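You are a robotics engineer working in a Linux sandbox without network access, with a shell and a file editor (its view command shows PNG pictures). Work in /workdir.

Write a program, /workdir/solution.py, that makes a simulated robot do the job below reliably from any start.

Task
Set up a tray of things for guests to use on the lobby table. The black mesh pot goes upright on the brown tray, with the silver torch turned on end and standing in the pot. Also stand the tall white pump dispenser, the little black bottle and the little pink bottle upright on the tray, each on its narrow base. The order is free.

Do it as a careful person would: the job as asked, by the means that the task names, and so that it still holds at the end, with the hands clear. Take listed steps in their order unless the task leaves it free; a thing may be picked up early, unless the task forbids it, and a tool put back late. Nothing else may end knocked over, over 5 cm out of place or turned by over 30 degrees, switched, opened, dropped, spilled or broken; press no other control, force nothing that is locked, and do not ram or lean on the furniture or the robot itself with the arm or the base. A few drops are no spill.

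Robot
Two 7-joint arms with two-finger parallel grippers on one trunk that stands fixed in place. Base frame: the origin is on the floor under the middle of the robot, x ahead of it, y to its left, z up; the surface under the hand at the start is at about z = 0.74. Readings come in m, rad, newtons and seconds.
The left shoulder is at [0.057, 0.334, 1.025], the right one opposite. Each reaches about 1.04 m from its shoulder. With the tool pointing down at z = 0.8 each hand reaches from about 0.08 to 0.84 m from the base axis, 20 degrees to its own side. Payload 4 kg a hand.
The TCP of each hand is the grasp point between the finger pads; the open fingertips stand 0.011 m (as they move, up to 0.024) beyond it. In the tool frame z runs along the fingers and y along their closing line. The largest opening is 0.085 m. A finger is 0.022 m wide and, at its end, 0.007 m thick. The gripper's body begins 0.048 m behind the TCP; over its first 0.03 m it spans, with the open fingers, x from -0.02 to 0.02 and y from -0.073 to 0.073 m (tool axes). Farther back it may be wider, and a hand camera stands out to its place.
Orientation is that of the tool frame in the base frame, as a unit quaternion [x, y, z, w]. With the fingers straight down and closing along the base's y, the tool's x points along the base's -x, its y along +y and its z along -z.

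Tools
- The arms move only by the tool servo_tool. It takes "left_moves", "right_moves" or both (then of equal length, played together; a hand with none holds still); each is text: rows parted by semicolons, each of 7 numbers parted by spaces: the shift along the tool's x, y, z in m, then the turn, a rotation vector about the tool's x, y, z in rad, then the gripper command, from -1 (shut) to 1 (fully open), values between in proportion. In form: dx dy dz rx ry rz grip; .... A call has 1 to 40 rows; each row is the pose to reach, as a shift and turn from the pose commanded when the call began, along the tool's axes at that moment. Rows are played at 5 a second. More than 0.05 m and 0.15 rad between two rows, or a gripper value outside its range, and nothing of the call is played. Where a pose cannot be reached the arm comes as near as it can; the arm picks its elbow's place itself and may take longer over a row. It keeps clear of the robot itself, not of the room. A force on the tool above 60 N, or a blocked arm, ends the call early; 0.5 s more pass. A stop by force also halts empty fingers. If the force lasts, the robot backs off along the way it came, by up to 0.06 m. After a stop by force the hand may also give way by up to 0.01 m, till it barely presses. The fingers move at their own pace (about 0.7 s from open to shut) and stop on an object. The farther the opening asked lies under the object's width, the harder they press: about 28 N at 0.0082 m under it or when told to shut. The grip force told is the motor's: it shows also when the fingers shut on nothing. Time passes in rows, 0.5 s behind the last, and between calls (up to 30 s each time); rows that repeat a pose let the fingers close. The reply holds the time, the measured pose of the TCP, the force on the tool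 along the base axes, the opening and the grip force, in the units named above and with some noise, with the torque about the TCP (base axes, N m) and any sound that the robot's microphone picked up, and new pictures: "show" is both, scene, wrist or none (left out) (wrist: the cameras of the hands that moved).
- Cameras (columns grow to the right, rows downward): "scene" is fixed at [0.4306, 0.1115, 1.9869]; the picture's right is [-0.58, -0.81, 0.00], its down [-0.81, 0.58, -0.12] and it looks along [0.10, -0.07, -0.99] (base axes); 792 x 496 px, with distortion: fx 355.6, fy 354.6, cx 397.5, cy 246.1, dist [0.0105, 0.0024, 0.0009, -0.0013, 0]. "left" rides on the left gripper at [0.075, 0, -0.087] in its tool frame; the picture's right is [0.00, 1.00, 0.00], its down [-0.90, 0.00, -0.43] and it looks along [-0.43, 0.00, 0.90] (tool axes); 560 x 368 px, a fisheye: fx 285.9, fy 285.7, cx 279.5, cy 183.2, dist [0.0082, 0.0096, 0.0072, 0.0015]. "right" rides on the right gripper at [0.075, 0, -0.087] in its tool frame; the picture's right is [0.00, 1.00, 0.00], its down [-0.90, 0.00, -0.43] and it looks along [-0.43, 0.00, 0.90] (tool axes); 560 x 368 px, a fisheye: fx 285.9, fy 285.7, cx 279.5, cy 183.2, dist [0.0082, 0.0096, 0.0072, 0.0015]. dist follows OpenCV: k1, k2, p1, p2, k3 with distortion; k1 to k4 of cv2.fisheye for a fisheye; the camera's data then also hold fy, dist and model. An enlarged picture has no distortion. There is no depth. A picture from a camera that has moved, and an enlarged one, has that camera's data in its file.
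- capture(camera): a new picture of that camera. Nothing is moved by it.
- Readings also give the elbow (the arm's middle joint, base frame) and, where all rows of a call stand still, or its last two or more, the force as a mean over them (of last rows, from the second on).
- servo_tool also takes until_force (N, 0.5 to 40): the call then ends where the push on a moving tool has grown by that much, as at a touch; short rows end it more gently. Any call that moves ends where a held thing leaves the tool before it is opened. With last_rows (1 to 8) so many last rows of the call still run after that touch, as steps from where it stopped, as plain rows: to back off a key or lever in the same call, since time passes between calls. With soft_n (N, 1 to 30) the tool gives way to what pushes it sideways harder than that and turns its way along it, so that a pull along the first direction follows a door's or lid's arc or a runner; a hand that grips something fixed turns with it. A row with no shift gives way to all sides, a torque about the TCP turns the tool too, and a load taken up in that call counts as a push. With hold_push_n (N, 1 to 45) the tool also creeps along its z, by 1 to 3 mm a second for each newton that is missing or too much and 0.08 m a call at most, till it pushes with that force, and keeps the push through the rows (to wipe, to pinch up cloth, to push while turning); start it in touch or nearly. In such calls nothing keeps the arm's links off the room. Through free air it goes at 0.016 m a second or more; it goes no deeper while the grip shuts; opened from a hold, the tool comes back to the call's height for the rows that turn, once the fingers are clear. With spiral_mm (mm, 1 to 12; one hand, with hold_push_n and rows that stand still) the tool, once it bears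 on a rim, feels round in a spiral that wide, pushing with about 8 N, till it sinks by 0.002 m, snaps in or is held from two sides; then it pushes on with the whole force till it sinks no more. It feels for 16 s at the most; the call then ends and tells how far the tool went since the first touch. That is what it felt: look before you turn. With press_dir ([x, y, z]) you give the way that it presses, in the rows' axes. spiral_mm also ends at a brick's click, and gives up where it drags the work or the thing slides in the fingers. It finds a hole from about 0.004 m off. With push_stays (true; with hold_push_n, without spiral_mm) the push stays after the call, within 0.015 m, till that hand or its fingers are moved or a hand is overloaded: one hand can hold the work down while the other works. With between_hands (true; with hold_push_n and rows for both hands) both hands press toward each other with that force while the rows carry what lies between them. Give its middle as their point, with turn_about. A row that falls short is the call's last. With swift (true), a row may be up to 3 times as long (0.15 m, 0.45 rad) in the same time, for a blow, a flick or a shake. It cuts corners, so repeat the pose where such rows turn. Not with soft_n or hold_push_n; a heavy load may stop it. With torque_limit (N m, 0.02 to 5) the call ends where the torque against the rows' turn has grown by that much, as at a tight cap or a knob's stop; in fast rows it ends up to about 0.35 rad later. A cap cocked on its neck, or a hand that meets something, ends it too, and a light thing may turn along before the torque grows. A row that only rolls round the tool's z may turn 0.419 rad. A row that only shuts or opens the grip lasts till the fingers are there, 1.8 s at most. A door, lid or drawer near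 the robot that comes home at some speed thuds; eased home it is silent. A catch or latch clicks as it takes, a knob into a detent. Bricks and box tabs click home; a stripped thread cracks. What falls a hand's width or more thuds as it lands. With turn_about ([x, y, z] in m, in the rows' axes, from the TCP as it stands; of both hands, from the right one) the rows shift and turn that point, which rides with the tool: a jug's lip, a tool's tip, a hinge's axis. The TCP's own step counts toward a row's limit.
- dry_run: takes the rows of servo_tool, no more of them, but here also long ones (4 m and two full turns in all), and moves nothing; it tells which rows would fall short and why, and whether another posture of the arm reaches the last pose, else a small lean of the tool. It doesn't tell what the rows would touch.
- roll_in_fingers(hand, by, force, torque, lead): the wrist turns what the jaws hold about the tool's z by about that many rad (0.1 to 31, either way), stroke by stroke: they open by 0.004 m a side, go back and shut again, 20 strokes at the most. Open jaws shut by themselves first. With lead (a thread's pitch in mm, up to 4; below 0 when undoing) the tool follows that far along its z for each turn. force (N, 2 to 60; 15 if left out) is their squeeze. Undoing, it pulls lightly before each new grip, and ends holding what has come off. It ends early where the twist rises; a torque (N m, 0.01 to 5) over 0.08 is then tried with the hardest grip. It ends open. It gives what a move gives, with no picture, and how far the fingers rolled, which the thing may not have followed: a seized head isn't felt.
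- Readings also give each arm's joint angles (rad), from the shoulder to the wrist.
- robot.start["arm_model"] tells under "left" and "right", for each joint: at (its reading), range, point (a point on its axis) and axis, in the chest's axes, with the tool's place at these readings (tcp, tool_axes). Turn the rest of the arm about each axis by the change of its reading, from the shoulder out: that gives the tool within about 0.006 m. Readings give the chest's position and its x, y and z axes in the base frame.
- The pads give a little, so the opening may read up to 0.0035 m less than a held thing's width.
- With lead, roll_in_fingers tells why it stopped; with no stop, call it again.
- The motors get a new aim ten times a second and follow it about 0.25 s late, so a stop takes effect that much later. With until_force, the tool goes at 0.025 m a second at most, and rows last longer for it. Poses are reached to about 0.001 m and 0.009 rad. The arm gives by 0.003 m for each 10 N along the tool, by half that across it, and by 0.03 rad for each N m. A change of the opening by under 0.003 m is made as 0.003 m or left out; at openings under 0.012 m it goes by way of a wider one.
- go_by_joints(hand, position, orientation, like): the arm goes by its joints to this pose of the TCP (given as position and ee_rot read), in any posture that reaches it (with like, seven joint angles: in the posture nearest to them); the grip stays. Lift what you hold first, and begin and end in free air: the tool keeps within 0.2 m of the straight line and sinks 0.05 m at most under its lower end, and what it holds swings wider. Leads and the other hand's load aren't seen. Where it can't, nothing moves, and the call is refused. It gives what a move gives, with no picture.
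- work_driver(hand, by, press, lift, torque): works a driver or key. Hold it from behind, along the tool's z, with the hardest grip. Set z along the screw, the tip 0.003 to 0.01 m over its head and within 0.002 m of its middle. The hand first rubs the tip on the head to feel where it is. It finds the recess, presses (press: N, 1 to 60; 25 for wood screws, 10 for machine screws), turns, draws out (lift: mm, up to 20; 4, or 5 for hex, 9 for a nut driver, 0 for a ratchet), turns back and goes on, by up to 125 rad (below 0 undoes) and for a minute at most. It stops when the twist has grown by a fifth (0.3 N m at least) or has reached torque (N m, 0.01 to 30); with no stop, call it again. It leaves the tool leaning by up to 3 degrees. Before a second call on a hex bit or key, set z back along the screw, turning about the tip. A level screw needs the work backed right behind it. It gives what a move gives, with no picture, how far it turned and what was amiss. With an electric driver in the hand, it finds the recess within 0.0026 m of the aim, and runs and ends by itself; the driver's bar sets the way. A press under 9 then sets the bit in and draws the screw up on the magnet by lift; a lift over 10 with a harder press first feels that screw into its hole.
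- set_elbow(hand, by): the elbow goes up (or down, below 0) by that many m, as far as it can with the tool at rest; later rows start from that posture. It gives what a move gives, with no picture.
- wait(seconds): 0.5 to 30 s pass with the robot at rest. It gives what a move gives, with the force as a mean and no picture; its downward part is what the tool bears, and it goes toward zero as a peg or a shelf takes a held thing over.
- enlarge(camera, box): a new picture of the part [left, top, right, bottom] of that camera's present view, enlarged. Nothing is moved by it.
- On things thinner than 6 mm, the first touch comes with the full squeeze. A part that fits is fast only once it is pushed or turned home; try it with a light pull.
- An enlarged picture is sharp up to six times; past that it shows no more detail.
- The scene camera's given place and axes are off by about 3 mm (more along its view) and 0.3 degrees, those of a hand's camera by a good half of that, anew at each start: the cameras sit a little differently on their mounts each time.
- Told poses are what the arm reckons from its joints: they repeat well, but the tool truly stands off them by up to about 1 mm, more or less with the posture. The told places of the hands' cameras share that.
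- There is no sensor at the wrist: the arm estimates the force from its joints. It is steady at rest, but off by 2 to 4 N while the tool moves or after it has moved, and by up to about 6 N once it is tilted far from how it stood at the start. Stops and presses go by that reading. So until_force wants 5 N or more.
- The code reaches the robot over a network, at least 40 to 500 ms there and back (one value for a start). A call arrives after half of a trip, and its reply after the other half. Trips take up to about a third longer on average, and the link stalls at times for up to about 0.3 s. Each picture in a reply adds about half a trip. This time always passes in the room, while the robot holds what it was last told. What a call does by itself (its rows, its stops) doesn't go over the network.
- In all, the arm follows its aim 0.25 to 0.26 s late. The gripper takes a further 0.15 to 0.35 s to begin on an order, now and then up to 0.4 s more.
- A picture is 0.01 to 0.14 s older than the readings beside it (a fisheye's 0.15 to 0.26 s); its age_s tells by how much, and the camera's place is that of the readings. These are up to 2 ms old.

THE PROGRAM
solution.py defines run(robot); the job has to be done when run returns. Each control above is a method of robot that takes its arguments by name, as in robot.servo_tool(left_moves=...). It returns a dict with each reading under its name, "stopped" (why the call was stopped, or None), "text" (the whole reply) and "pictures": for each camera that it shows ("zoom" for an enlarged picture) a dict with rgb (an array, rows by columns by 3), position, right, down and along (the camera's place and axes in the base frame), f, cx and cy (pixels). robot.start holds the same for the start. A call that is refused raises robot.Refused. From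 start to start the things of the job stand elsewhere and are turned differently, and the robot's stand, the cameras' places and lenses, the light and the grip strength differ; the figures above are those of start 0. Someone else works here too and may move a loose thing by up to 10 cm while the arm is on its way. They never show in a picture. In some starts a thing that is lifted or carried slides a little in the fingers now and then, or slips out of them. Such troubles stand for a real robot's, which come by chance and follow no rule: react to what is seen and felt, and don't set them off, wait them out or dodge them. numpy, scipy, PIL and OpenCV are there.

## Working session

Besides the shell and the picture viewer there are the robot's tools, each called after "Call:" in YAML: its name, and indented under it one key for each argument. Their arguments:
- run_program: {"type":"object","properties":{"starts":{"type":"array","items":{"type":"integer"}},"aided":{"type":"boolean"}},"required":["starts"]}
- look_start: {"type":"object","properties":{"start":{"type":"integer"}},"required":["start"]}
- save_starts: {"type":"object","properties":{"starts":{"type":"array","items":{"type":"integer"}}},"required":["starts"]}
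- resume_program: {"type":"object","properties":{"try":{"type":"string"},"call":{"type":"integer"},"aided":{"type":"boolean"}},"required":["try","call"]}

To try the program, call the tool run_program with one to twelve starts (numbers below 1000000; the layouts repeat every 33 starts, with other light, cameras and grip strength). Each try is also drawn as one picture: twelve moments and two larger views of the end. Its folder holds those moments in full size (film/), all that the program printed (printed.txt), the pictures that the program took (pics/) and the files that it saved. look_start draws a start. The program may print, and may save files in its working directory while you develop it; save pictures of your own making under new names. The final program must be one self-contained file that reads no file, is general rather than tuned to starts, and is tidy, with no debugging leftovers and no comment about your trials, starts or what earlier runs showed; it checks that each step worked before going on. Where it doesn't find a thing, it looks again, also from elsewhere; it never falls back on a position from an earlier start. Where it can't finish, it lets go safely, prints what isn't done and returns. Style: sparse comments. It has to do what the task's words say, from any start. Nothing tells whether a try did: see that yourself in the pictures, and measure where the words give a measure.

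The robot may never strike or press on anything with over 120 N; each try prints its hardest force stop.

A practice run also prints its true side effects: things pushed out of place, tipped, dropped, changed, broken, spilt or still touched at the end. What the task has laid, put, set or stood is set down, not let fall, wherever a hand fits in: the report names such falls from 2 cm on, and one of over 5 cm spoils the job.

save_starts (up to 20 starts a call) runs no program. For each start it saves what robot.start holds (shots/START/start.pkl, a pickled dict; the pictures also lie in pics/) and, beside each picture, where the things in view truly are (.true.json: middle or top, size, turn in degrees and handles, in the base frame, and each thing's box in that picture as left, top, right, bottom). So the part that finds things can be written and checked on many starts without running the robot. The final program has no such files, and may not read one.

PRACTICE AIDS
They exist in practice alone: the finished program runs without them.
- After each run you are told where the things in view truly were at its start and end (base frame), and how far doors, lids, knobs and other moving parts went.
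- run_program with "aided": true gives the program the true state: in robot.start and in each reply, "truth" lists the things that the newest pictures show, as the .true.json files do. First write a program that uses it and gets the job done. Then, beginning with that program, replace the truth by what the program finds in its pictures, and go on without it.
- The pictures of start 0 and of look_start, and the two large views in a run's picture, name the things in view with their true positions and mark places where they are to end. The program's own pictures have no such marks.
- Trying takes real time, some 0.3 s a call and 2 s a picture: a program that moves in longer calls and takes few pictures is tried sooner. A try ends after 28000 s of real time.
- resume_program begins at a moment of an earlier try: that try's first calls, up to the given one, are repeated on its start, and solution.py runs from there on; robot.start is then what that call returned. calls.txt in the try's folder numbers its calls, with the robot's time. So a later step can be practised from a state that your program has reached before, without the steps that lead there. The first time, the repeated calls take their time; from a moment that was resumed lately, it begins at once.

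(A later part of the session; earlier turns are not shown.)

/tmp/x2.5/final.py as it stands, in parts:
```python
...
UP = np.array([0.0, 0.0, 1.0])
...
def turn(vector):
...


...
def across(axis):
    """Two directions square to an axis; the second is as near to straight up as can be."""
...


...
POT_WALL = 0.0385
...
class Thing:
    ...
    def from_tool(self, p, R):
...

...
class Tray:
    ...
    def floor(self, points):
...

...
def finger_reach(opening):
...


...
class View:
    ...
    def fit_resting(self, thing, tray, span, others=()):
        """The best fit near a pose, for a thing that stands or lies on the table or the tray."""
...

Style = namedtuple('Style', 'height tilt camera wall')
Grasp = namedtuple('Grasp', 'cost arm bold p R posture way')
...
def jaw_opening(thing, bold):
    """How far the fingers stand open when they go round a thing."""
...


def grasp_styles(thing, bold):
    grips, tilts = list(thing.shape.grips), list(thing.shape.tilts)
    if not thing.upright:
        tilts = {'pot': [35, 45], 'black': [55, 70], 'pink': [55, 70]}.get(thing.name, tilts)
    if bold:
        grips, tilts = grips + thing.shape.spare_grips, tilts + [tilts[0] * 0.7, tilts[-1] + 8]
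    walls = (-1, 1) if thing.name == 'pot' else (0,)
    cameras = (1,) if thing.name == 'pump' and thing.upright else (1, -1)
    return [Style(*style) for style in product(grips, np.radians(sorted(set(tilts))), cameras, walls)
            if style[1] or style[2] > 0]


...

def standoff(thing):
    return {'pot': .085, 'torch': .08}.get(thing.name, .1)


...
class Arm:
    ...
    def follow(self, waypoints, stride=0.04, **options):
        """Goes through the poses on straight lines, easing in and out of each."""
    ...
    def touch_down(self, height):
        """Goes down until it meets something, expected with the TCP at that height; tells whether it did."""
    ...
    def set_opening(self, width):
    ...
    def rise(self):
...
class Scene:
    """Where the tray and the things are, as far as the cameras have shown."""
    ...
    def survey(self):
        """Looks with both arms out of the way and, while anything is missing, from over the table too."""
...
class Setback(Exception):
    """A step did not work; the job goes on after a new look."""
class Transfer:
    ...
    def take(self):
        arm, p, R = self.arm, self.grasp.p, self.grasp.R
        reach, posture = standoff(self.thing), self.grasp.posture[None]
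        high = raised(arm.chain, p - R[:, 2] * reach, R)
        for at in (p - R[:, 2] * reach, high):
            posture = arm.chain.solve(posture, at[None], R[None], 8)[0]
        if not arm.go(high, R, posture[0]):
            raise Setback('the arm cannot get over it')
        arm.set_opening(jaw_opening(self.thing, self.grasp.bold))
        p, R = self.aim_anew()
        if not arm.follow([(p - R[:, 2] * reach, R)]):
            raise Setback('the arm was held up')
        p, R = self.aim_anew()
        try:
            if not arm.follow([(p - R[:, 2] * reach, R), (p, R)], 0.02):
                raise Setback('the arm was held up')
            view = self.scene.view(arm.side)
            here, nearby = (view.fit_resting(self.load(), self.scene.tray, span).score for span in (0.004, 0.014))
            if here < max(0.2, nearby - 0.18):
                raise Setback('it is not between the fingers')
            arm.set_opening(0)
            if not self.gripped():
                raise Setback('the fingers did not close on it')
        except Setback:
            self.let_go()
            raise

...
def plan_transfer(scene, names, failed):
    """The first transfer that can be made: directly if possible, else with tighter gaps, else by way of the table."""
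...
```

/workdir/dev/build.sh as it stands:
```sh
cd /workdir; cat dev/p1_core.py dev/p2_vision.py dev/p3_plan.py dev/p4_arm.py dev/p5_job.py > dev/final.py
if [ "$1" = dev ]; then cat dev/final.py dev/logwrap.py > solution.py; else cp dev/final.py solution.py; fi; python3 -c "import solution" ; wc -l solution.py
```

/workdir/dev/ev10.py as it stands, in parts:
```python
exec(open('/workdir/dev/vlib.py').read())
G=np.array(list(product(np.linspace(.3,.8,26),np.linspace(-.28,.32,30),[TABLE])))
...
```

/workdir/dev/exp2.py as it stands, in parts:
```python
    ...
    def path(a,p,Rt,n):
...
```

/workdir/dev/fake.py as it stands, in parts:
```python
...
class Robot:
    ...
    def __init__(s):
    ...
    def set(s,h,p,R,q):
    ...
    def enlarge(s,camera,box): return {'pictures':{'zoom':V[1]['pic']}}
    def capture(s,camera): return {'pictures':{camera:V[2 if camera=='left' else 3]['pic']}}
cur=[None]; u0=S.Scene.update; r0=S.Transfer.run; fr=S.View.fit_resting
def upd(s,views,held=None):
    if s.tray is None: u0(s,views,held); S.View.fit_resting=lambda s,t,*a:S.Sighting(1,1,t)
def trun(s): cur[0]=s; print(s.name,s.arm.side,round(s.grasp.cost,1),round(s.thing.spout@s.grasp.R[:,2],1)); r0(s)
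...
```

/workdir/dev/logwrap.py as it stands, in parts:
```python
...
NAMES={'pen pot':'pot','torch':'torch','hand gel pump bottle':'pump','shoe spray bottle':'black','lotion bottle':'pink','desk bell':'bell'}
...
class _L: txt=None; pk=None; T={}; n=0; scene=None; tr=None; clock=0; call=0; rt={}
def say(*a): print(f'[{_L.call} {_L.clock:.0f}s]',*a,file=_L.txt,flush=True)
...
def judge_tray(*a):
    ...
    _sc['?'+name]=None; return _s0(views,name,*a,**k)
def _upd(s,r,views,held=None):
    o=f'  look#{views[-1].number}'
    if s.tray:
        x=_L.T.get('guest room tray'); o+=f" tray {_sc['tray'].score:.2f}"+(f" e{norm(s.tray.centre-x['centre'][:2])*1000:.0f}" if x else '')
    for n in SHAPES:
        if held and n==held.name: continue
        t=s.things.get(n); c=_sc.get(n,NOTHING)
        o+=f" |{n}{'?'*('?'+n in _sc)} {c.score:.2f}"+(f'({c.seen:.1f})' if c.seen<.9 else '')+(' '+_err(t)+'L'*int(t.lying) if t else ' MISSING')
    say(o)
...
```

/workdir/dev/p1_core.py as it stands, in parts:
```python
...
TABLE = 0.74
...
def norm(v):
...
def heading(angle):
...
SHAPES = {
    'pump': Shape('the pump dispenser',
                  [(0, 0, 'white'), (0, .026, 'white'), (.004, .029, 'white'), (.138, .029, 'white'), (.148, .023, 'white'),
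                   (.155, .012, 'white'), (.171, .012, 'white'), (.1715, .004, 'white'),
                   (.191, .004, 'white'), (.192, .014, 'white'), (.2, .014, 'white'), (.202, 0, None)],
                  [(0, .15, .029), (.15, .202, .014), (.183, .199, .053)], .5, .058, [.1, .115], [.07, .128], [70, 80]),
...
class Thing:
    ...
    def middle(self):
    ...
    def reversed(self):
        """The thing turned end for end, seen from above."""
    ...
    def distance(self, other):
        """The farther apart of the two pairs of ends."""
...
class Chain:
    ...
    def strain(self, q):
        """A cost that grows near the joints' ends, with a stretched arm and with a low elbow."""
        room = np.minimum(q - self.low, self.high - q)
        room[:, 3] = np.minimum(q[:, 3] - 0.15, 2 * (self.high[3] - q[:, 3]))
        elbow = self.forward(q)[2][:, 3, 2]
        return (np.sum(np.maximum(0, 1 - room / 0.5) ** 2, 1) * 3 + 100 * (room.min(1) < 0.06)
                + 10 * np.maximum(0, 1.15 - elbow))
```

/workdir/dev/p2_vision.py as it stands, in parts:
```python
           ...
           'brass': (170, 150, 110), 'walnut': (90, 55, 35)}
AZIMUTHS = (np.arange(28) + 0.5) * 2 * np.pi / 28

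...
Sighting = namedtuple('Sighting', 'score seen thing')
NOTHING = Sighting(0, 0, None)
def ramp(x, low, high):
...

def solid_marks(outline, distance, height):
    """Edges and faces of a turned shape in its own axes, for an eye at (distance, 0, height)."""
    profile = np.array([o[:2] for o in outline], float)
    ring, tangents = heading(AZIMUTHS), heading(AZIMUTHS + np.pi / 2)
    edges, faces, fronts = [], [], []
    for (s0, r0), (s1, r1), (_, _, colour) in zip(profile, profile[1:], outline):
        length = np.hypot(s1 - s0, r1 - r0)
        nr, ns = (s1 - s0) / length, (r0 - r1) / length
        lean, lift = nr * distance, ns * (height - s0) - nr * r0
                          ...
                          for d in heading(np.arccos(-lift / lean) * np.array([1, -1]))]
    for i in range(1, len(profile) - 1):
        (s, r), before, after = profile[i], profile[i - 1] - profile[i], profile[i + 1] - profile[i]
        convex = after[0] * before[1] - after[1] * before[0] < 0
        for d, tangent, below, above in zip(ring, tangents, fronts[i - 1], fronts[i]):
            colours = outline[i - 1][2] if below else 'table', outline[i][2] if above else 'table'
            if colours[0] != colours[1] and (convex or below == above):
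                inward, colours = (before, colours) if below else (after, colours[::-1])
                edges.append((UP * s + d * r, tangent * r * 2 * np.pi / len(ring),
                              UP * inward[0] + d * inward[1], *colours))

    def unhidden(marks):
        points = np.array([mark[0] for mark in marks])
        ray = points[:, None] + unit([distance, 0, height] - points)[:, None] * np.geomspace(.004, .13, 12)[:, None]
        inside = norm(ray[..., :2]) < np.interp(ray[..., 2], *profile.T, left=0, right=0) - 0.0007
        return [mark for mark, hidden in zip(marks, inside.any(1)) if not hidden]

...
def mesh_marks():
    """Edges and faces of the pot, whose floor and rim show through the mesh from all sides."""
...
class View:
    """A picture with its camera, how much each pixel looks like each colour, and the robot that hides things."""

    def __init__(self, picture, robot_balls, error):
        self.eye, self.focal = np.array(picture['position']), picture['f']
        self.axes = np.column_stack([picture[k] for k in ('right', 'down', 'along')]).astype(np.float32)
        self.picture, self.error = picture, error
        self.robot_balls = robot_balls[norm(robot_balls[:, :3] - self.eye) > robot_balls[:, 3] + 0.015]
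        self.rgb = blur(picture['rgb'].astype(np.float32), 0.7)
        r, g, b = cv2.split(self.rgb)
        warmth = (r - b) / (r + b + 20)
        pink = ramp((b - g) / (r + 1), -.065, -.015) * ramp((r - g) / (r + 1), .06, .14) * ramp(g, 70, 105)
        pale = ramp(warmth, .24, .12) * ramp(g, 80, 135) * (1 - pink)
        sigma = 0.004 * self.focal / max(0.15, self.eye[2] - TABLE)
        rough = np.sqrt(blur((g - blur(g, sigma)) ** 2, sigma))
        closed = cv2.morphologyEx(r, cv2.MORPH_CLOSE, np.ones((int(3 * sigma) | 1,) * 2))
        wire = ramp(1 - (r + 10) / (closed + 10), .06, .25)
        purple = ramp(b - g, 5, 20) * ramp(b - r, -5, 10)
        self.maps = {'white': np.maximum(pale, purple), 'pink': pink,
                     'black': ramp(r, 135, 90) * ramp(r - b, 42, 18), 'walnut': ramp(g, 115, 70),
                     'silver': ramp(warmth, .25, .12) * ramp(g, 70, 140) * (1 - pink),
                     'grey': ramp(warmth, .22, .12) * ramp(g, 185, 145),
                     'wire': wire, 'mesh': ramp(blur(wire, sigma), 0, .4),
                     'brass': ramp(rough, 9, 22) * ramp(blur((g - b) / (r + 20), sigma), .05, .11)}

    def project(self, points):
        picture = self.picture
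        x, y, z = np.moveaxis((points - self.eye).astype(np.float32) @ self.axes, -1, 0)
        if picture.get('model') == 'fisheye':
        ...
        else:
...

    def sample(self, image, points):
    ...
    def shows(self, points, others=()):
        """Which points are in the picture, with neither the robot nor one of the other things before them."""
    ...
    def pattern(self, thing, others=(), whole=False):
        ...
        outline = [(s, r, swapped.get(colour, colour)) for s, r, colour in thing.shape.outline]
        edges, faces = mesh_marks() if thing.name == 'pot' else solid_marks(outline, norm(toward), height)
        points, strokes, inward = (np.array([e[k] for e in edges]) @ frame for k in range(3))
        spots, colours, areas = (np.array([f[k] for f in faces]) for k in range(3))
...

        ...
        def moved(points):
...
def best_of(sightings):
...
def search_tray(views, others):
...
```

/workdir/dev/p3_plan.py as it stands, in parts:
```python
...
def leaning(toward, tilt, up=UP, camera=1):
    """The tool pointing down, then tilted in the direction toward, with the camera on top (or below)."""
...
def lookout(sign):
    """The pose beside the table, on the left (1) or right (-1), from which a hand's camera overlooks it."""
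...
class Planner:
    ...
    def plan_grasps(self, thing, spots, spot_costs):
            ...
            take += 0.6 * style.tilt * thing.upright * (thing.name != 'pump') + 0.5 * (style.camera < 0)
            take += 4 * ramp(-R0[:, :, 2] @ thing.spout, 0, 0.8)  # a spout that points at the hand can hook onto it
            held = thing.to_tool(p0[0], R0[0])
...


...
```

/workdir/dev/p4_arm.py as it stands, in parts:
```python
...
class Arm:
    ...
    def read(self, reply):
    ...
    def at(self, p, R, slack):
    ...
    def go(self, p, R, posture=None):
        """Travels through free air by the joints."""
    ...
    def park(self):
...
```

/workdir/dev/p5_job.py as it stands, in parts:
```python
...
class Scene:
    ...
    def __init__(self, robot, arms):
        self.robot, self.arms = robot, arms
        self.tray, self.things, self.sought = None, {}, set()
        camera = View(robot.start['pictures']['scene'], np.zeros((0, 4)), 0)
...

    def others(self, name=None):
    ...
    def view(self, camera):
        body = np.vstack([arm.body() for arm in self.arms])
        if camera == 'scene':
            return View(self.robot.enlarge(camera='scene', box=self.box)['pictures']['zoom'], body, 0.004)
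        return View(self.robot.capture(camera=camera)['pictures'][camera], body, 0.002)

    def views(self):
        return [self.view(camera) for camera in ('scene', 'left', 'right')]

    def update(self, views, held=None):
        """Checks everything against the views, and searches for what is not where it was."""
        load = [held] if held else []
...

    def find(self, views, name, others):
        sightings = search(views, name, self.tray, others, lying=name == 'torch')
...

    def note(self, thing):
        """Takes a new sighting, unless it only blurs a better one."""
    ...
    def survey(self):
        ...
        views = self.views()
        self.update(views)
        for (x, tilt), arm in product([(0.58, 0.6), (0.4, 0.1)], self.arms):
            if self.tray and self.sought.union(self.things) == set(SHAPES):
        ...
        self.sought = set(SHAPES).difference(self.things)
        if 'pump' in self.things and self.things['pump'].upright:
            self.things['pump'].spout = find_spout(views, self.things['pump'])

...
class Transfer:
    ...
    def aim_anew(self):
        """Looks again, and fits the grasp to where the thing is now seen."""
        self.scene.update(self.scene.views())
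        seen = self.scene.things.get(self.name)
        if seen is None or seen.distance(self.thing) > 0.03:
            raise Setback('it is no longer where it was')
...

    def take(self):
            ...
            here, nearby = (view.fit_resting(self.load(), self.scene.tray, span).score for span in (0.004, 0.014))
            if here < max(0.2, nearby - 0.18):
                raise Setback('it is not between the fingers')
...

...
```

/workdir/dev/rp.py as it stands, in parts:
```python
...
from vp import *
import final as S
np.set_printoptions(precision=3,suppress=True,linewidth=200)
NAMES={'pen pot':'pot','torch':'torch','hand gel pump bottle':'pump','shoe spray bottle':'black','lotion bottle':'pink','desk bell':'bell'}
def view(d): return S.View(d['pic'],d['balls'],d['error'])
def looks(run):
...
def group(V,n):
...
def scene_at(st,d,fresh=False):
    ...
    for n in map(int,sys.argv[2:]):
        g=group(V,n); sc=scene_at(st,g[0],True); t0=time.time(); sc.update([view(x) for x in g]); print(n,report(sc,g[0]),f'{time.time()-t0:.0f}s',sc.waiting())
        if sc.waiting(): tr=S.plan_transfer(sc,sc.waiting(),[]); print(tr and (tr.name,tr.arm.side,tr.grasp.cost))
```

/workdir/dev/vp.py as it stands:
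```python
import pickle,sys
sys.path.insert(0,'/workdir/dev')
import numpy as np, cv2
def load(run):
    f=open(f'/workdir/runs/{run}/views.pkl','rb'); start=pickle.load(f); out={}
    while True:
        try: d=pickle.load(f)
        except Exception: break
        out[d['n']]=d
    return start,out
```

```bash
cd /workdir; cat > dev/ed.py <<'E'
def sub(p,old,new):
    p='/workdir/dev/'+p; s=open(p).read(); assert s.count(old)==1,(p,old,s.count(old)); open(p,'w').write(s.replace(old,new))
def between(p,a,b,new):
    p='/workdir/dev/'+p; s=open(p).read(); i=s.index(a); j=s.index(b,i); open(p,'w').write(s[:i]+new+s[j:])
C,V,P,A,J='p1_core.py','p2_vision.py','p3_plan.py','p4_arm.py','p5_job.py'
E
python3 - <<'E'
exec(open('dev/ed.py').read())
sub(V,"def __init__(self, picture, robot_balls, error):","def __init__(self, picture, robot_balls, error, gains=None):")
sub(V,"""        r, g, b = cv2.split(self.rgb)
""","""        self.gains = self.white_balance() if gains is None else gains
        self.rgb *= self.gains
        r, g, b = cv2.split(self.rgb)
""")
sub(V,"""    def project(self, points):""","""    def white_balance(self):
        \"\"\"Gains that take most of the camera's colour cast out, going by the table's wood.\"\"\"
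        points = np.array(list(product(np.linspace(0.3, 0.8, 26), np.linspace(-0.3, 0.3, 30), [TABLE])))
        shown = self.shows(points)
        if shown.mean() < 0.3:
            return np.ones(3, np.float32)
        colours = np.log(self.sample(self.rgb, points[None])[0, shown] + 5)
        cast = np.median(colours - colours[:, 1:2], 0) - WOOD_TINT
        return np.float32(np.exp(-0.8 * np.clip(cast, -0.3, 0.3)))

    def project(self, points):""")
sub(V,"AZIMUTHS = ","WOOD_TINT = np.array([0.385, 0, -0.24])\nAZIMUTHS = ")
sub(V,"def solid_marks(outline, distance, height):","def solid_marks(outline, distance, height, ring_weight):")
sub(V,"tangent * r * 2 * np.pi / len(ring),","tangent * ring_weight * r * 2 * np.pi / len(ring),")
sub(V,"""        edges, faces = mesh_marks() if thing.name == 'pot' else solid_marks(outline, norm(toward), height)
""","""        edges, faces = (mesh_marks() if thing.name == 'pot'
                        else solid_marks(outline, norm(toward), height, 3.5 if thing.lying else 1))
""")
sub(C,"""                + 10 * np.maximum(0, 1.15 - elbow))""","""                + 10 * np.maximum(0, 1.15 - elbow) + 4 * np.maximum(0, 0.9 - q[:, 3]))""")
sub(P,"take += 4 * ramp(-R0[:, :, 2] @ thing.spout, 0, 0.8)","take += 3 * ramp(-R0[:, :, 2] @ thing.spout, 0.2, 0.95)")
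sub(J,"self.tray, self.things, self.sought = None, {}, set()","self.tray, self.things, self.sought, self.gains = None, {}, set(), {}")
between(J,"        if camera == 'scene':","    def views(self)","""        if camera == 'scene':
            picture, error = self.robot.enlarge(camera=camera, box=self.box)['pictures']['zoom'], 0.004
        else:
            picture, error = self.robot.capture(camera=camera)['pictures'][camera], 0.002
        view = View(picture, body, error, self.gains.get(camera))
        self.gains[camera] = view.gains
        return view

""")
between(J,"    def update(self","    def find(self",'''    def update(self, views, held=None, clear=False):
        """Checks everything against the views and searches for what is not plainly there; gives what was not found.

        With an arm over the table (not clear), it takes more to believe that a thing has moved."""
        load, caution = [held] if held else [], 0 if clear else 0.08
        here = judge_tray(views, self.tray, self.others() + load) if self.tray else NOTHING
        there = search_tray(views, self.others() + load) if here.score < 0.6 else NOTHING
        if there.score > max(here.score + 0.15, 0.45 + 1.5 * caution):
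            self.tray = there.thing
        elif here.score > 0.6 and (clear or norm(here.thing.centre - self.tray.centre) > 0.009):
            self.tray = here.thing
        if self.tray is None:
            return set(SHAPES)
        doubtful = {name: NOTHING for name in SHAPES if clear and name not in self.things}
        for name, known in self.things.items():
            guesses = [known, known.reversed()] if known.lying else [known]
            here = best_of(judge(views, guess, self.tray, self.others(name) + load) for guess in guesses)
            if here.seen > 0.35 and here.score < known.shape.bar + 0.12:
                doubtful[name] = here
            elif here.seen > 0.35:
                self.note(here.thing)
        lost = {name for name, here in doubtful.items() if here.score < SHAPES[name].bar}
        for name in sorted(doubtful, key=list(SHAPES).index):
            here = doubtful[name]
            there = self.find(views, name, [t for t in self.others(name) if t.name not in lost] + load)
            if there.score > max(here.score + 0.05, SHAPES[name].bar + caution):
                self.things[name] = there.thing
                lost.discard(name)
            elif name not in lost:
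                self.note(here.thing)
        return lost

''')
between(J,"        self.update(views)\n        for (x, tilt)","        if 'pump' in self.things and",'''        lost = self.update(views, clear=True)
        for (x, tilt), arm in product([(0.58, 0.6), (0.4, 0.1)], self.arms):
            if lost <= self.sought:
                break
            if arm.go(np.array([x, arm.sign * 0.17, 1.13]), leaning(heading(0.0), tilt)):
                views.append(self.view(arm.side))
                lost = self.update(views, clear=True)
            arm.park()
        self.things, self.sought = {t.name: t for t in self.others() if t.name not in lost}, lost
''')
sub(J,"""        self.scene.update(self.scene.views())
        seen = self.scene.things.get(self.name)
        if seen is None or seen.distance(self.thing) > 0.03:""","""        lost = self.scene.update(self.scene.views())
        seen = self.scene.things[self.name]
        if self.name in lost or seen.distance(self.thing) > 0.03:""")
sub(J,"if here < max(0.2, nearby - 0.18):","if here < max(0.12, nearby - 0.18):")
sub('logwrap.py',"def _upd(s,r,views,held=None):","def _upd(s,r,views,held=None,clear=False):")
sub('logwrap.py',"if t else ' MISSING')","if t and n not in r else ' MISSING')")
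sub('fake.py',"""def upd(s,views,held=None):
    if s.tray is None: u0(s,views,held); S.View.fit_resting=lambda s,t,*a:S.Sighting(1,1,t)""","""def upd(s,views,held=None,clear=False):
    if s.tray is None: u0(s,views,held,clear); S.View.fit_resting=lambda s,t,*a:S.Sighting(1,1,t)
    return set()""")
sub('rp.py',"def view(d): return S.View(d['pic'],d['balls'],d['error'])","def view(d): return S.View(d['pic'],d['balls'],d['error'],d.get('gains'))")
sub('rp.py',"sc.update([view(x) for x in g]);","sc.update([view(x) for x in g],clear=True);")
sub('vp.py',"    return start,out","""    import final as S
    G={d['cam']:S.View(d['pic'],d['balls'],0).gains for d in list(out.values())[:3]}
    for d in out.values(): d['gains']=G[d['cam']]
    return start,out""")
E
sh dev/build.sh dev
cat > dev/reg.py <<'E'
"""replays all looks of runs through the present update, carrying its own state"""
import sys; sys.path.insert(0,'/workdir/dev')
from rp import *
import glob,os
j0=S.judge; best={}
def judge(views,thing,*a,**k):
    r=j0(views,thing,*a,**k); best[thing.name]=max(best.get(thing.name,0),r.score if r.seen>.35 else -1); return r
S.judge=judge
for run in sorted(os.path.basename(p) for a in sys.argv[1:] for p in glob.glob(f'/workdir/runs/{a}*')):
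    st,V=load(run); sc=None; lo={}; er={}; notes=[]; t0=time.time()
    for n in looks(run):
        g=group(V,n); d=g[-1]; s2=scene_at(st,g[0]); 
        clear=all(a.at(*S.lookout(a.sign),.02) for a in s2.arms)
        held=None
        if sc is None: sc=scene_at(st,g[0],True)
        elif d['load']:
            nm=d['load'][0]
            if nm not in g[0]['things']:
                sc.things.pop(nm,None)
                if not clear and d['arms']['left'][3]+d['arms']['right'][3]<.16: held=S.Thing(*d['load'])
            elif nm not in sc.things: sc.things[nm]=s2.things[nm]
        best.clear(); lost=sc.update([view(x) for x in g],held,clear)
        if lost: notes.append(f'{n}:lost {lost}')
        e=np.linalg.norm(sc.tray.centre-d['truth']['guest room tray']['centre'][:2])*1000; er['tray']=max(er.get('tray',0),e)
        for k,nm in NAMES.items():
            if nm in sc.things and nm not in lost and k in d['truth']:
                e=np.linalg.norm(sc.things[nm].middle[:2]-d['truth'][k]['centre'][:2])*1000
                if e>12: notes.append(f'{n}:{nm} e{e:.0f}')
                else: er[nm]=max(er.get(nm,0),e)
                if best.get(nm,0)>0: lo[nm]=min(lo.get(nm,1),best[nm])
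    print(run,f"{time.time()-t0:.0f}s tray {er['tray']:.0f}",' '.join(f'{k} {lo[k]:.2f}/{er.get(k,0):.0f}' for k in lo),notes[:9],flush=True)
E
export OMP_NUM_THREADS=1 OPENBLAS_NUM_THREADS=1; python3 dev/reg.py 014_start211 014_start215 014_start213 014_start221 > /tmp/o1 2>&1 & python3 dev/reg.py 014_start105 014_start216 013_start100 011_start201 > /tmp/o2 2>&1; wait; cat /tmp/o1 /tmp/o2
```

```text
1406 solution.py
014_start211 31s tray 5 pot 0.59/6 torch 0.65/8 pump 0.65/8 black 0.56/4 pink 0.64/5 bell 0.67/4 []
014_start213 29s tray 5 pot 0.58/5 torch 0.67/5 pump 0.63/9 black 0.63/8 pink 0.60/8 bell 0.69/6 ["59:lost {'black'}"]
014_start215 28s tray 7 pot 0.59/5 torch 0.60/7 pump 0.63/5 black 0.68/7 pink 0.65/4 bell 0.56/7 []
014_start221 48s tray 4 pot 0.56/7 torch 0.59/5 pump 0.59/7 black 0.61/5 pink 0.57/8 bell 0.62/6 []
011_start201 27s tray 4 pot 0.60/5 torch 0.71/7 pump 0.68/6 black 0.71/5 pink 0.56/5 bell 0.66/3 []
013_start100 42s tray 2 pot 0.62/3 torch 0.67/4 pump 0.69/7 black 0.65/3 pink 0.58/4 bell 0.63/3 []
014_start105 89s tray 4 pot 0.57/7 torch 0.68/6 pump 0.58/9 black 0.66/5 pink 0.54/5 bell 0.69/3 ['61:torch e17', '97:pot e13']
014_start216 26s tray 11 pot 0.54/7 torch 0.67/5 pump 0.66/6 black 0.64/3 pink 0.64/4 bell 0.64/4 []
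```

```bash
cd /workdir; cat > dev/laywrap.py <<'E'

# ---- dev: lay things on their sides first, then run the job for them alone
_run2=_run
def _lay(scene,name):
    tr=plan_transfer(scene,[name],[]); _L.tr=tr; arm=tr.arm
    tr.take(); p,R=arm.aim; th=scene.things.pop(name)
    best=None
    for s in (1,-1):
        R1=R@turn([0,s*np.pi/2,0])
        if best is None or R1[2,2]<best[2,2]: best=R1
    l=tr.held.from_tool(p,best); p1=p+(th.base-l.middle)*[1,1,0]; p1[2]+=TABLE+.03-l.lowest
    arm.follow([(p+UP*.09,R),(p1+UP*.08,best),(p1,best)],.03); arm.touch_down(p1[2]-.03); arm.set_opening(jaw_opening(th,False))
    p,R=arm.aim; arm.follow([(p-R[:,2]*.09+UP*.02,R)],.02); arm.rise(); say('LAID',name); _L.tr=None
def _run(robot):
    global ORDER
    scene=Scene(robot,[Arm(robot,s) for s in('left','right')]); scene.survey()
    names=[['black','pump'],['pink','pot'],['pump'],['black','pink']][int(scene.tray.centre[0]*20)%4]
    for n in names:
        for k in range(3):
            try: _lay(scene,n); break
            except Setback: scene.survey()
        scene.survey()
    ORDER=[n for n in ORDER if n in names]
    global Arm0
    Scene.__init__=lambda s,*a: s.__dict__.update(scene.__dict__)
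    _run2(robot)
E
python3 dev/fake.py 014_start211; cat dev/final.py dev/logwrap.py dev/laywrap.py > solution.py; python3 -c "import solution"; python3 - <<'E'
for s,x in ((211,.559),(212,.584),(213,.465),(214,.606),(215,.535),(216,.599),(221,.553),(104,.674),(100,.574)): print(s,int(x*20)%4,end=' | ')
E
```

```text
pot left 0.8 0.0
torch right 4.3 0.0
pump right 3.4 -0.2
black right 1.2 0.0
pink left 1.8 0.0
The tray is set.
211 3 | 212 3 | 213 1 | 214 0 | 215 2 | 216 3 | 221 3 | 104 1 | 100 3 | 
```

Call:
run_program:
  starts: [212,213,214,215]
  aided: true

```text
start 212: the program ran to its end; ended at 245 s after 136 calls; force stops 0; side effects: none; picture: runs/015_start212/film.png
truly, at the start (base frame, m): pen pot middle [0.675, 0.35, 0.789], turned 50.0 degrees; guest room tray middle [0.584, 0.127, 0.75], turned 92.0 degrees; torch middle [0.323, 0.133, 0.762], turned -114.0 degrees; hand gel pump bottle middle [0.786, 0.197, 0.825], turned -38.0 degrees; shoe spray bottle middle [0.394, 0.007, 0.787], turned 118.0 degrees; lotion bottle middle [0.469, -0.073, 0.787], turned -113.0 degrees; hand gel pump middle [0.78, 0.19, 0.934], slid to -0.0 (shut 0.0, open 0.014)
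truly, at the end (base frame, m): pen pot middle [0.675, 0.35, 0.789], turned 50.0 degrees; guest room tray middle [0.584, 0.127, 0.75], turned 92.0 degrees; torch middle [0.323, 0.133, 0.762], turned -114.0 degrees; dryer stand middle [4.962, 1.406, 0.631], turned -90.0 degrees; hand gel pump bottle middle [0.786, 0.197, 0.825], turned -38.0 degrees; shoe spray bottle middle [0.622, 0.02, 0.791], turned 166.0 degrees; lotion bottle middle [0.573, 0.115, 0.791], turned 63.0 degrees
truly, parts that move: hand gel pump slides from 0 (shut) to 14 (open) mm: -0 at the start, -0 to -0 on the way, -0 at the end
The tray is set.

start 213: the program ran to its end; ended at 256 s after 132 calls; force stops 0; side effects: none; picture: runs/015_start213/film.png
truly, at the start (base frame, m): pen pot middle [0.325, 0.35, 0.789], turned 140.0 degrees; guest room tray middle [0.465, 0.024, 0.75], turned 103.0 degrees; torch middle [0.28, 0.034, 0.762], turned 89.0 degrees; hand gel pump bottle middle [0.698, -0.04, 0.825], turned 99.0 degrees; shoe spray bottle middle [0.588, -0.213, 0.787], turned -120.0 degrees; lotion bottle middle [0.334, -0.211, 0.787], turned 31.0 degrees; hand gel pump middle [0.707, -0.039, 0.934], slid to -0.0 (shut 0.0, open 0.014)
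truly, at the end (base frame, m): pen pot middle [0.417, 0.09, 0.793], turned -36.0 degrees; guest room tray middle [0.465, 0.024, 0.75], turned 103.0 degrees; torch middle [0.28, 0.034, 0.762], turned 89.0 degrees; dryer stand middle [5.012, 1.406, 0.631], turned -90.0 degrees; hand gel pump bottle middle [0.698, -0.04, 0.825], turned 99.0 degrees; shoe spray bottle middle [0.588, -0.213, 0.787], turned -120.0 degrees; lotion bottle middle [0.431, -0.099, 0.791], turned 161.0 degrees
truly, parts that move: hand gel pump slides from 0 (shut) to 14 (open) mm: -0 at the start, -0 to -0 on the way, -0 at the end
The tray is set.

start 214: the program ran to its end; ended at 201 s after 94 calls; force stops 0; side effects: hand gel tipped; picture: runs/015_start214/film.png
truly, at the start (base frame, m): pen pot middle [0.744, 0.269, 0.789], turned 87.0 degrees; guest room tray middle [0.606, 0.017, 0.75], turned -110.0 degrees; torch middle [0.537, 0.298, 0.762], turned -140.0 degrees; hand gel pump bottle middle [0.854, -0.016, 0.825], turned 179.0 degrees; shoe spray bottle middle [0.455, -0.248, 0.787], turned 67.0 degrees; lotion bottle middle [0.385, -0.197, 0.787], turned -133.0 degrees
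truly, at the end (base frame, m): pen pot middle [0.744, 0.269, 0.789], turned 87.0 degrees; guest room tray middle [0.606, 0.017, 0.75], turned -110.0 degrees; torch middle [0.537, 0.298, 0.762], turned -140.0 degrees; dryer stand middle [5.112, 1.406, 0.631], turned -90.0 degrees; hand gel pump bottle middle [0.857, -0.006, 0.769], turned 78.0 degrees; shoe spray bottle middle [0.559, -0.081, 0.791], turned -161.0 degrees; lotion bottle middle [0.385, -0.197, 0.787], turned -133.0 degrees
truly, parts that move: hand gel pump slides from 0 (shut) to 14 (open) mm: -0 at the start, -0 to -0 on the way, -0 at the end
Not in place: the pump dispenser.

start 215: the program ran to its end; ended at 156 s after 71 calls; force stops 0; side effects: none; picture: runs/015_start215/film.png
truly, at the start (base frame, m): pen pot middle [0.519, 0.25, 0.789], turned 57.0 degrees; guest room tray middle [0.535, -0.002, 0.75], turned -172.0 degrees; torch middle [0.276, 0.268, 0.762], turned 117.0 degrees; hand gel pump bottle middle [0.762, -0.107, 0.825], turned 5.0 degrees; shoe spray bottle middle [0.254, -0.289, 0.787], turned 147.0 degrees; lotion bottle middle [0.305, 0.098, 0.787], turned -79.0 degrees; hand gel pump middle [0.763, -0.116, 0.934], slid to -0.0 (shut 0.0, open 0.014); desk bell middle [0.73, -0.26, 0.771], turned -90.0 degrees
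truly, at the end (base frame, m): pen pot middle [0.519, 0.25, 0.789], turned 57.0 degrees; guest room tray middle [0.535, -0.002, 0.75], turned -172.0 degrees; torch middle [0.276, 0.268, 0.762], turned 117.0 degrees; dryer stand middle [4.962, 1.358, 0.631], turned -90.0 degrees; hand gel pump bottle middle [0.585, -0.042, 0.829], turned 87.0 degrees; shoe spray bottle middle [0.254, -0.289, 0.787], turned 147.0 degrees; lotion bottle middle [0.305, 0.098, 0.787], turned -79.0 degrees
truly, parts that move: hand gel pump slides from 0 (shut) to 14 (open) mm: -0 at the start, -0 to -0 on the way, -0 at the end
The tray is set.
```

```bash
cd /workdir; rm -rf runs/015_*/pics; for r in 212 213 214 215; do echo == $r; sed -n '/LAID/,$p' runs/015_start$r/log.txt | grep -E 'LAID|left|right|shut|touch|L \||L$|MISS|leg' | sed -E 's/tray [^|]*//; s/\|[a-z]+ [0-9.]+(\([0-9.]+\))? (e[0-9]+)? ?//g; s/ +/ /g' | awk '/leg/ && /True 0.[5-9]/ {next} {print}' | cut -c1-130 | tail -22; done
```

```text
== 212
[28 71s] look#13 |black? 0.82 e3L L 
[33 83s] look#16 L L 
[37 87s] look#19 L L 
[40 93s] shut op 0.0316 rel [-3. -0. 9.] tilt 0 foot 0.74
[43 104s] touch True dz 31 op 0.0316
[46 108s] LAID pink
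[51 116s] look#23 L |pink? 0.67 e2L L 
[54 116s] look#26 L L L 
[54 116s] BLACK right cost 2.8 tilt 70 cam 1 [0.355 0.034 0.756] [ 0.914 -0.405 0. ]
[59 133s] look#29 L L L 
[63 137s] look#32 L |pink? 0.49 MISSING L 
[66 146s] shut op 0.0313 rel [-9. -0. 17.] tilt 90 foot 0.734
[88 161s] look#46 L L 
[89 166s] touch True dz 5 op 0.0313
[96 183s] look#49 L L 
[96 183s] PINK right cost 1.5 tilt 55 cam 1 [ 0.435 -0.035 0.756] [ 0.313 -0.95 0. ]
[101 198s] look#52 L L 
[105 202s] look#55 L L 
[108 208s] shut op 0.0313 rel [-5. 0. 18.] tilt 90 foot 0.734
[128 223s] look#68 L 
[129 228s] touch True dz 4 op 0.0313
[136 245s] look#71 L 
== 213
[37 104s] look#19 L L 
[40 110s] shut op 0.0063 rel [ -8. -36. 40.] tilt 1 foot 0.74
[42 120s] touch True dz 3 op 0.0063
[45 128s] LAID pot
[49 137s] look#23 L L |pot? 0.55 e5L 
[52 137s] look#26 L L |pot? 0.55 e4L 
[52 137s] POT left cost 1.1 tilt 45 cam 1 [0.331 0.301 0.78 ] [-0.092 0.996 0. ]
[57 156s] look#29 L L L 
[61 160s] look#32 L L L 
[64 166s] shut op 0.0092 rel [-31. 36. 36.] tilt 91 foot 0.722
[67 168s] leg#35 True 0.49@1 op 0.0088 rel [-31. 36. 37.] tilt 90 foot 0.779
[69 170s] leg#36 True 0.45@0 op 0.0088 rel [-32. 35. 36.] tilt 88 foot 0.799
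[86 184s] look#46 L L 
[87 189s] touch True dz 7 op 0.0088
[94 199s] look#49 L L 
[94 199s] PINK right cost 2.3 tilt 70 cam 1 [ 0.292 -0.195 0.756] [ 0.919 -0.394 0. ]
[99 212s] look#52 L L 
[103 216s] look#55 L L 
[106 222s] shut op 0.0313 rel [-9. 1. 17.] tilt 90 foot 0.734
[124 237s] look#67 L 
[125 246s] touch True dz 5 op 0.0313
[132 256s] look#70 L 
== 214
[24 63s] LAID black
[29 72s] look#13 |black? 0.80 e3L L 
[34 89s] look#16 L L 
[38 93s] look#19 L L |pot? 0.57 e3 
[41 102s] shut op 0.0572 rel [-14. 0. 6.] tilt 0 foot 0.74
[44 114s] touch True dz 64 op 0.0572
[47 121s] LAID pump
[51 129s] look#23 |pump? 0.81 e13L L L 
[54 129s] look#26 L L L 
[54 129s] BLACK right cost 2.3 tilt 55 cam 1 [ 0.449 -0.243 0.756] [ 0.485 -0.874 0. ]
[59 149s] look#29 L L L 
[63 154s] look#32 L L L 
[66 162s] shut op 0.0316 rel [-0. -0. 16.] tilt 90 foot 0.733
[86 180s] look#45 L L 
[87 187s] touch True dz 1 op 0.0316
[94 200s] look#48 L L 
== 215
[25 76s] LAID pump
[30 86s] look#13 |pump? 0.80 e15L L 
[33 86s] look#16 L L 
[33 86s] PUMP right cost 11.3 tilt 88 cam 1 bold [ 0.659 -0.136 0.769] spout 0.0
[38 103s] look#19 L L 
[42 109s] look#22 L L 
[45 117s] shut op 0.0567 rel [16. -0. -0.] tilt 90 foot 0.735
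[63 135s] look#34 L 
[64 142s] touch True dz -1 op 0.0567
[71 155s] look#37 L 
```

```bash
cd /workdir; python3 - <<'E'
exec(open('dev/ed.py').read())
sub(P,"'height tilt camera wall'","'height tilt camera wall roll'")
between(P,"    return [Style(*style)","def standoff",'''    rolls = (0, -0.3, 0.3, -0.5, 0.5) if bold and thing.lying and thing.name == 'pump' else (0,)
    return [Style(*style) for style in product(grips, np.radians(sorted(set(tilts))), cameras, walls, rolls)
            if style[1] or style[2] > 0]


def grasp_poses(thing, style, floor):
    """Tool poses for a grip from every open side, raised as far as keeps the fingertips off the floor."""
    u, v = across(thing.axis)
    angles = [style.roll - np.pi / 2] if thing.lying else np.radians(np.arange(0, 360, 12))
    R = np.array([leaning(u * np.cos(a) + v * np.sin(a), style.tilt, thing.axis, style.camera) for a in angles])
    p = thing.base + thing.axis * style.height + R[:, :, 1] * style.wall * POT_WALL
    lowest = (p[:, 2] + finger_reach(thing.shape.width) * R[:, 2, 2]
              - np.abs(R[:, 2, :2]) @ [0.011, thing.shape.width / 2 + 0.007])
    return p + np.outer(np.maximum(0, floor + 0.0035 - lowest), UP), R


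''')
between(J,"        try:\n            if not arm.follow([(p - R[:, 2] * reach, R), (p, R)], 0.02):","            arm.set_opening(0)\n",'''        try:
            arm.follow([(p - R[:, 2] * reach, R)])
            for left in (0.04, 0):
                if not arm.follow([(p - R[:, 2] * left, R)], 0.01, until_force=12):
                    raise Setback('the hand met something')
                view, thing = self.scene.view(arm.side), self.held.from_tool(p, R)
                here, nearby = (view.fit_resting(thing, self.scene.tray, span).score for span in (0.004, 0.014))
                if here < max(0.15, nearby - 0.18):
                    raise Setback('it is not between the fingers')
''')
E
sh dev/build.sh dev; python3 - <<'E'
import sys; sys.path.insert(0,'dev')
from rp import *
st,V=load('015_start214'); g=group(V,48); sc=scene_at(st,g[0]); print(sc.things['pump'].base,sc.things['pump'].axis)
t0=time.time(); tr=S.plan_transfer(sc,['pump'],[]); print(tr and (tr.arm.side,tr.grasp.cost,tr.staging,tr.grasp.R[:,2]),time.time()-t0)
E
python3 dev/show.py 015_start214:46,47,48
```

```text
1410 solution.py
[0.773 0.012 0.769] [ 0.977 -0.212  0.   ]
None 6.859181880950928
```

View /workdir/v/a.png

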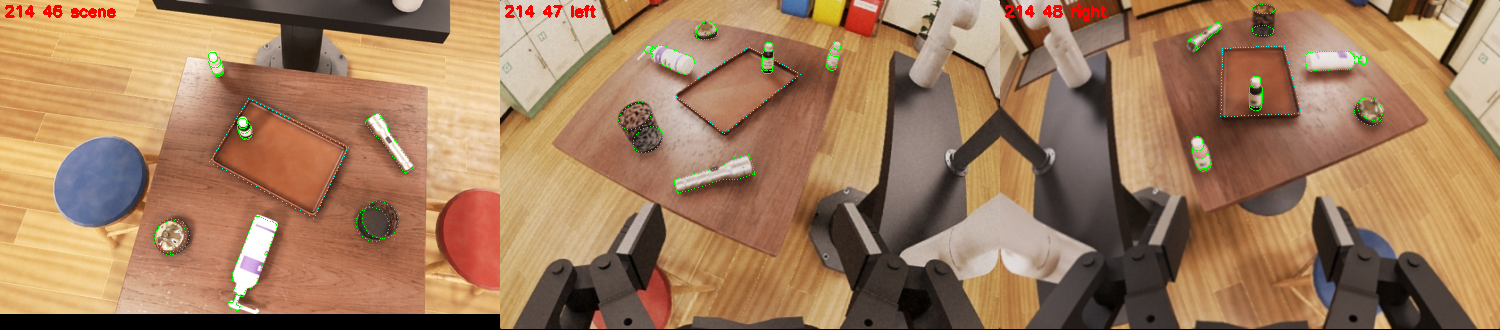

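```bash
cd /workdir; python3 dev/fake.py 014_start212 | tail -1; rm -f runs/011_*/views.pkl runs/013_start10[34]/views.pkl
```

```text
Not in place: the mesh pot, the torch, the pump dispenser, the black bottle, the pink bottle.
```

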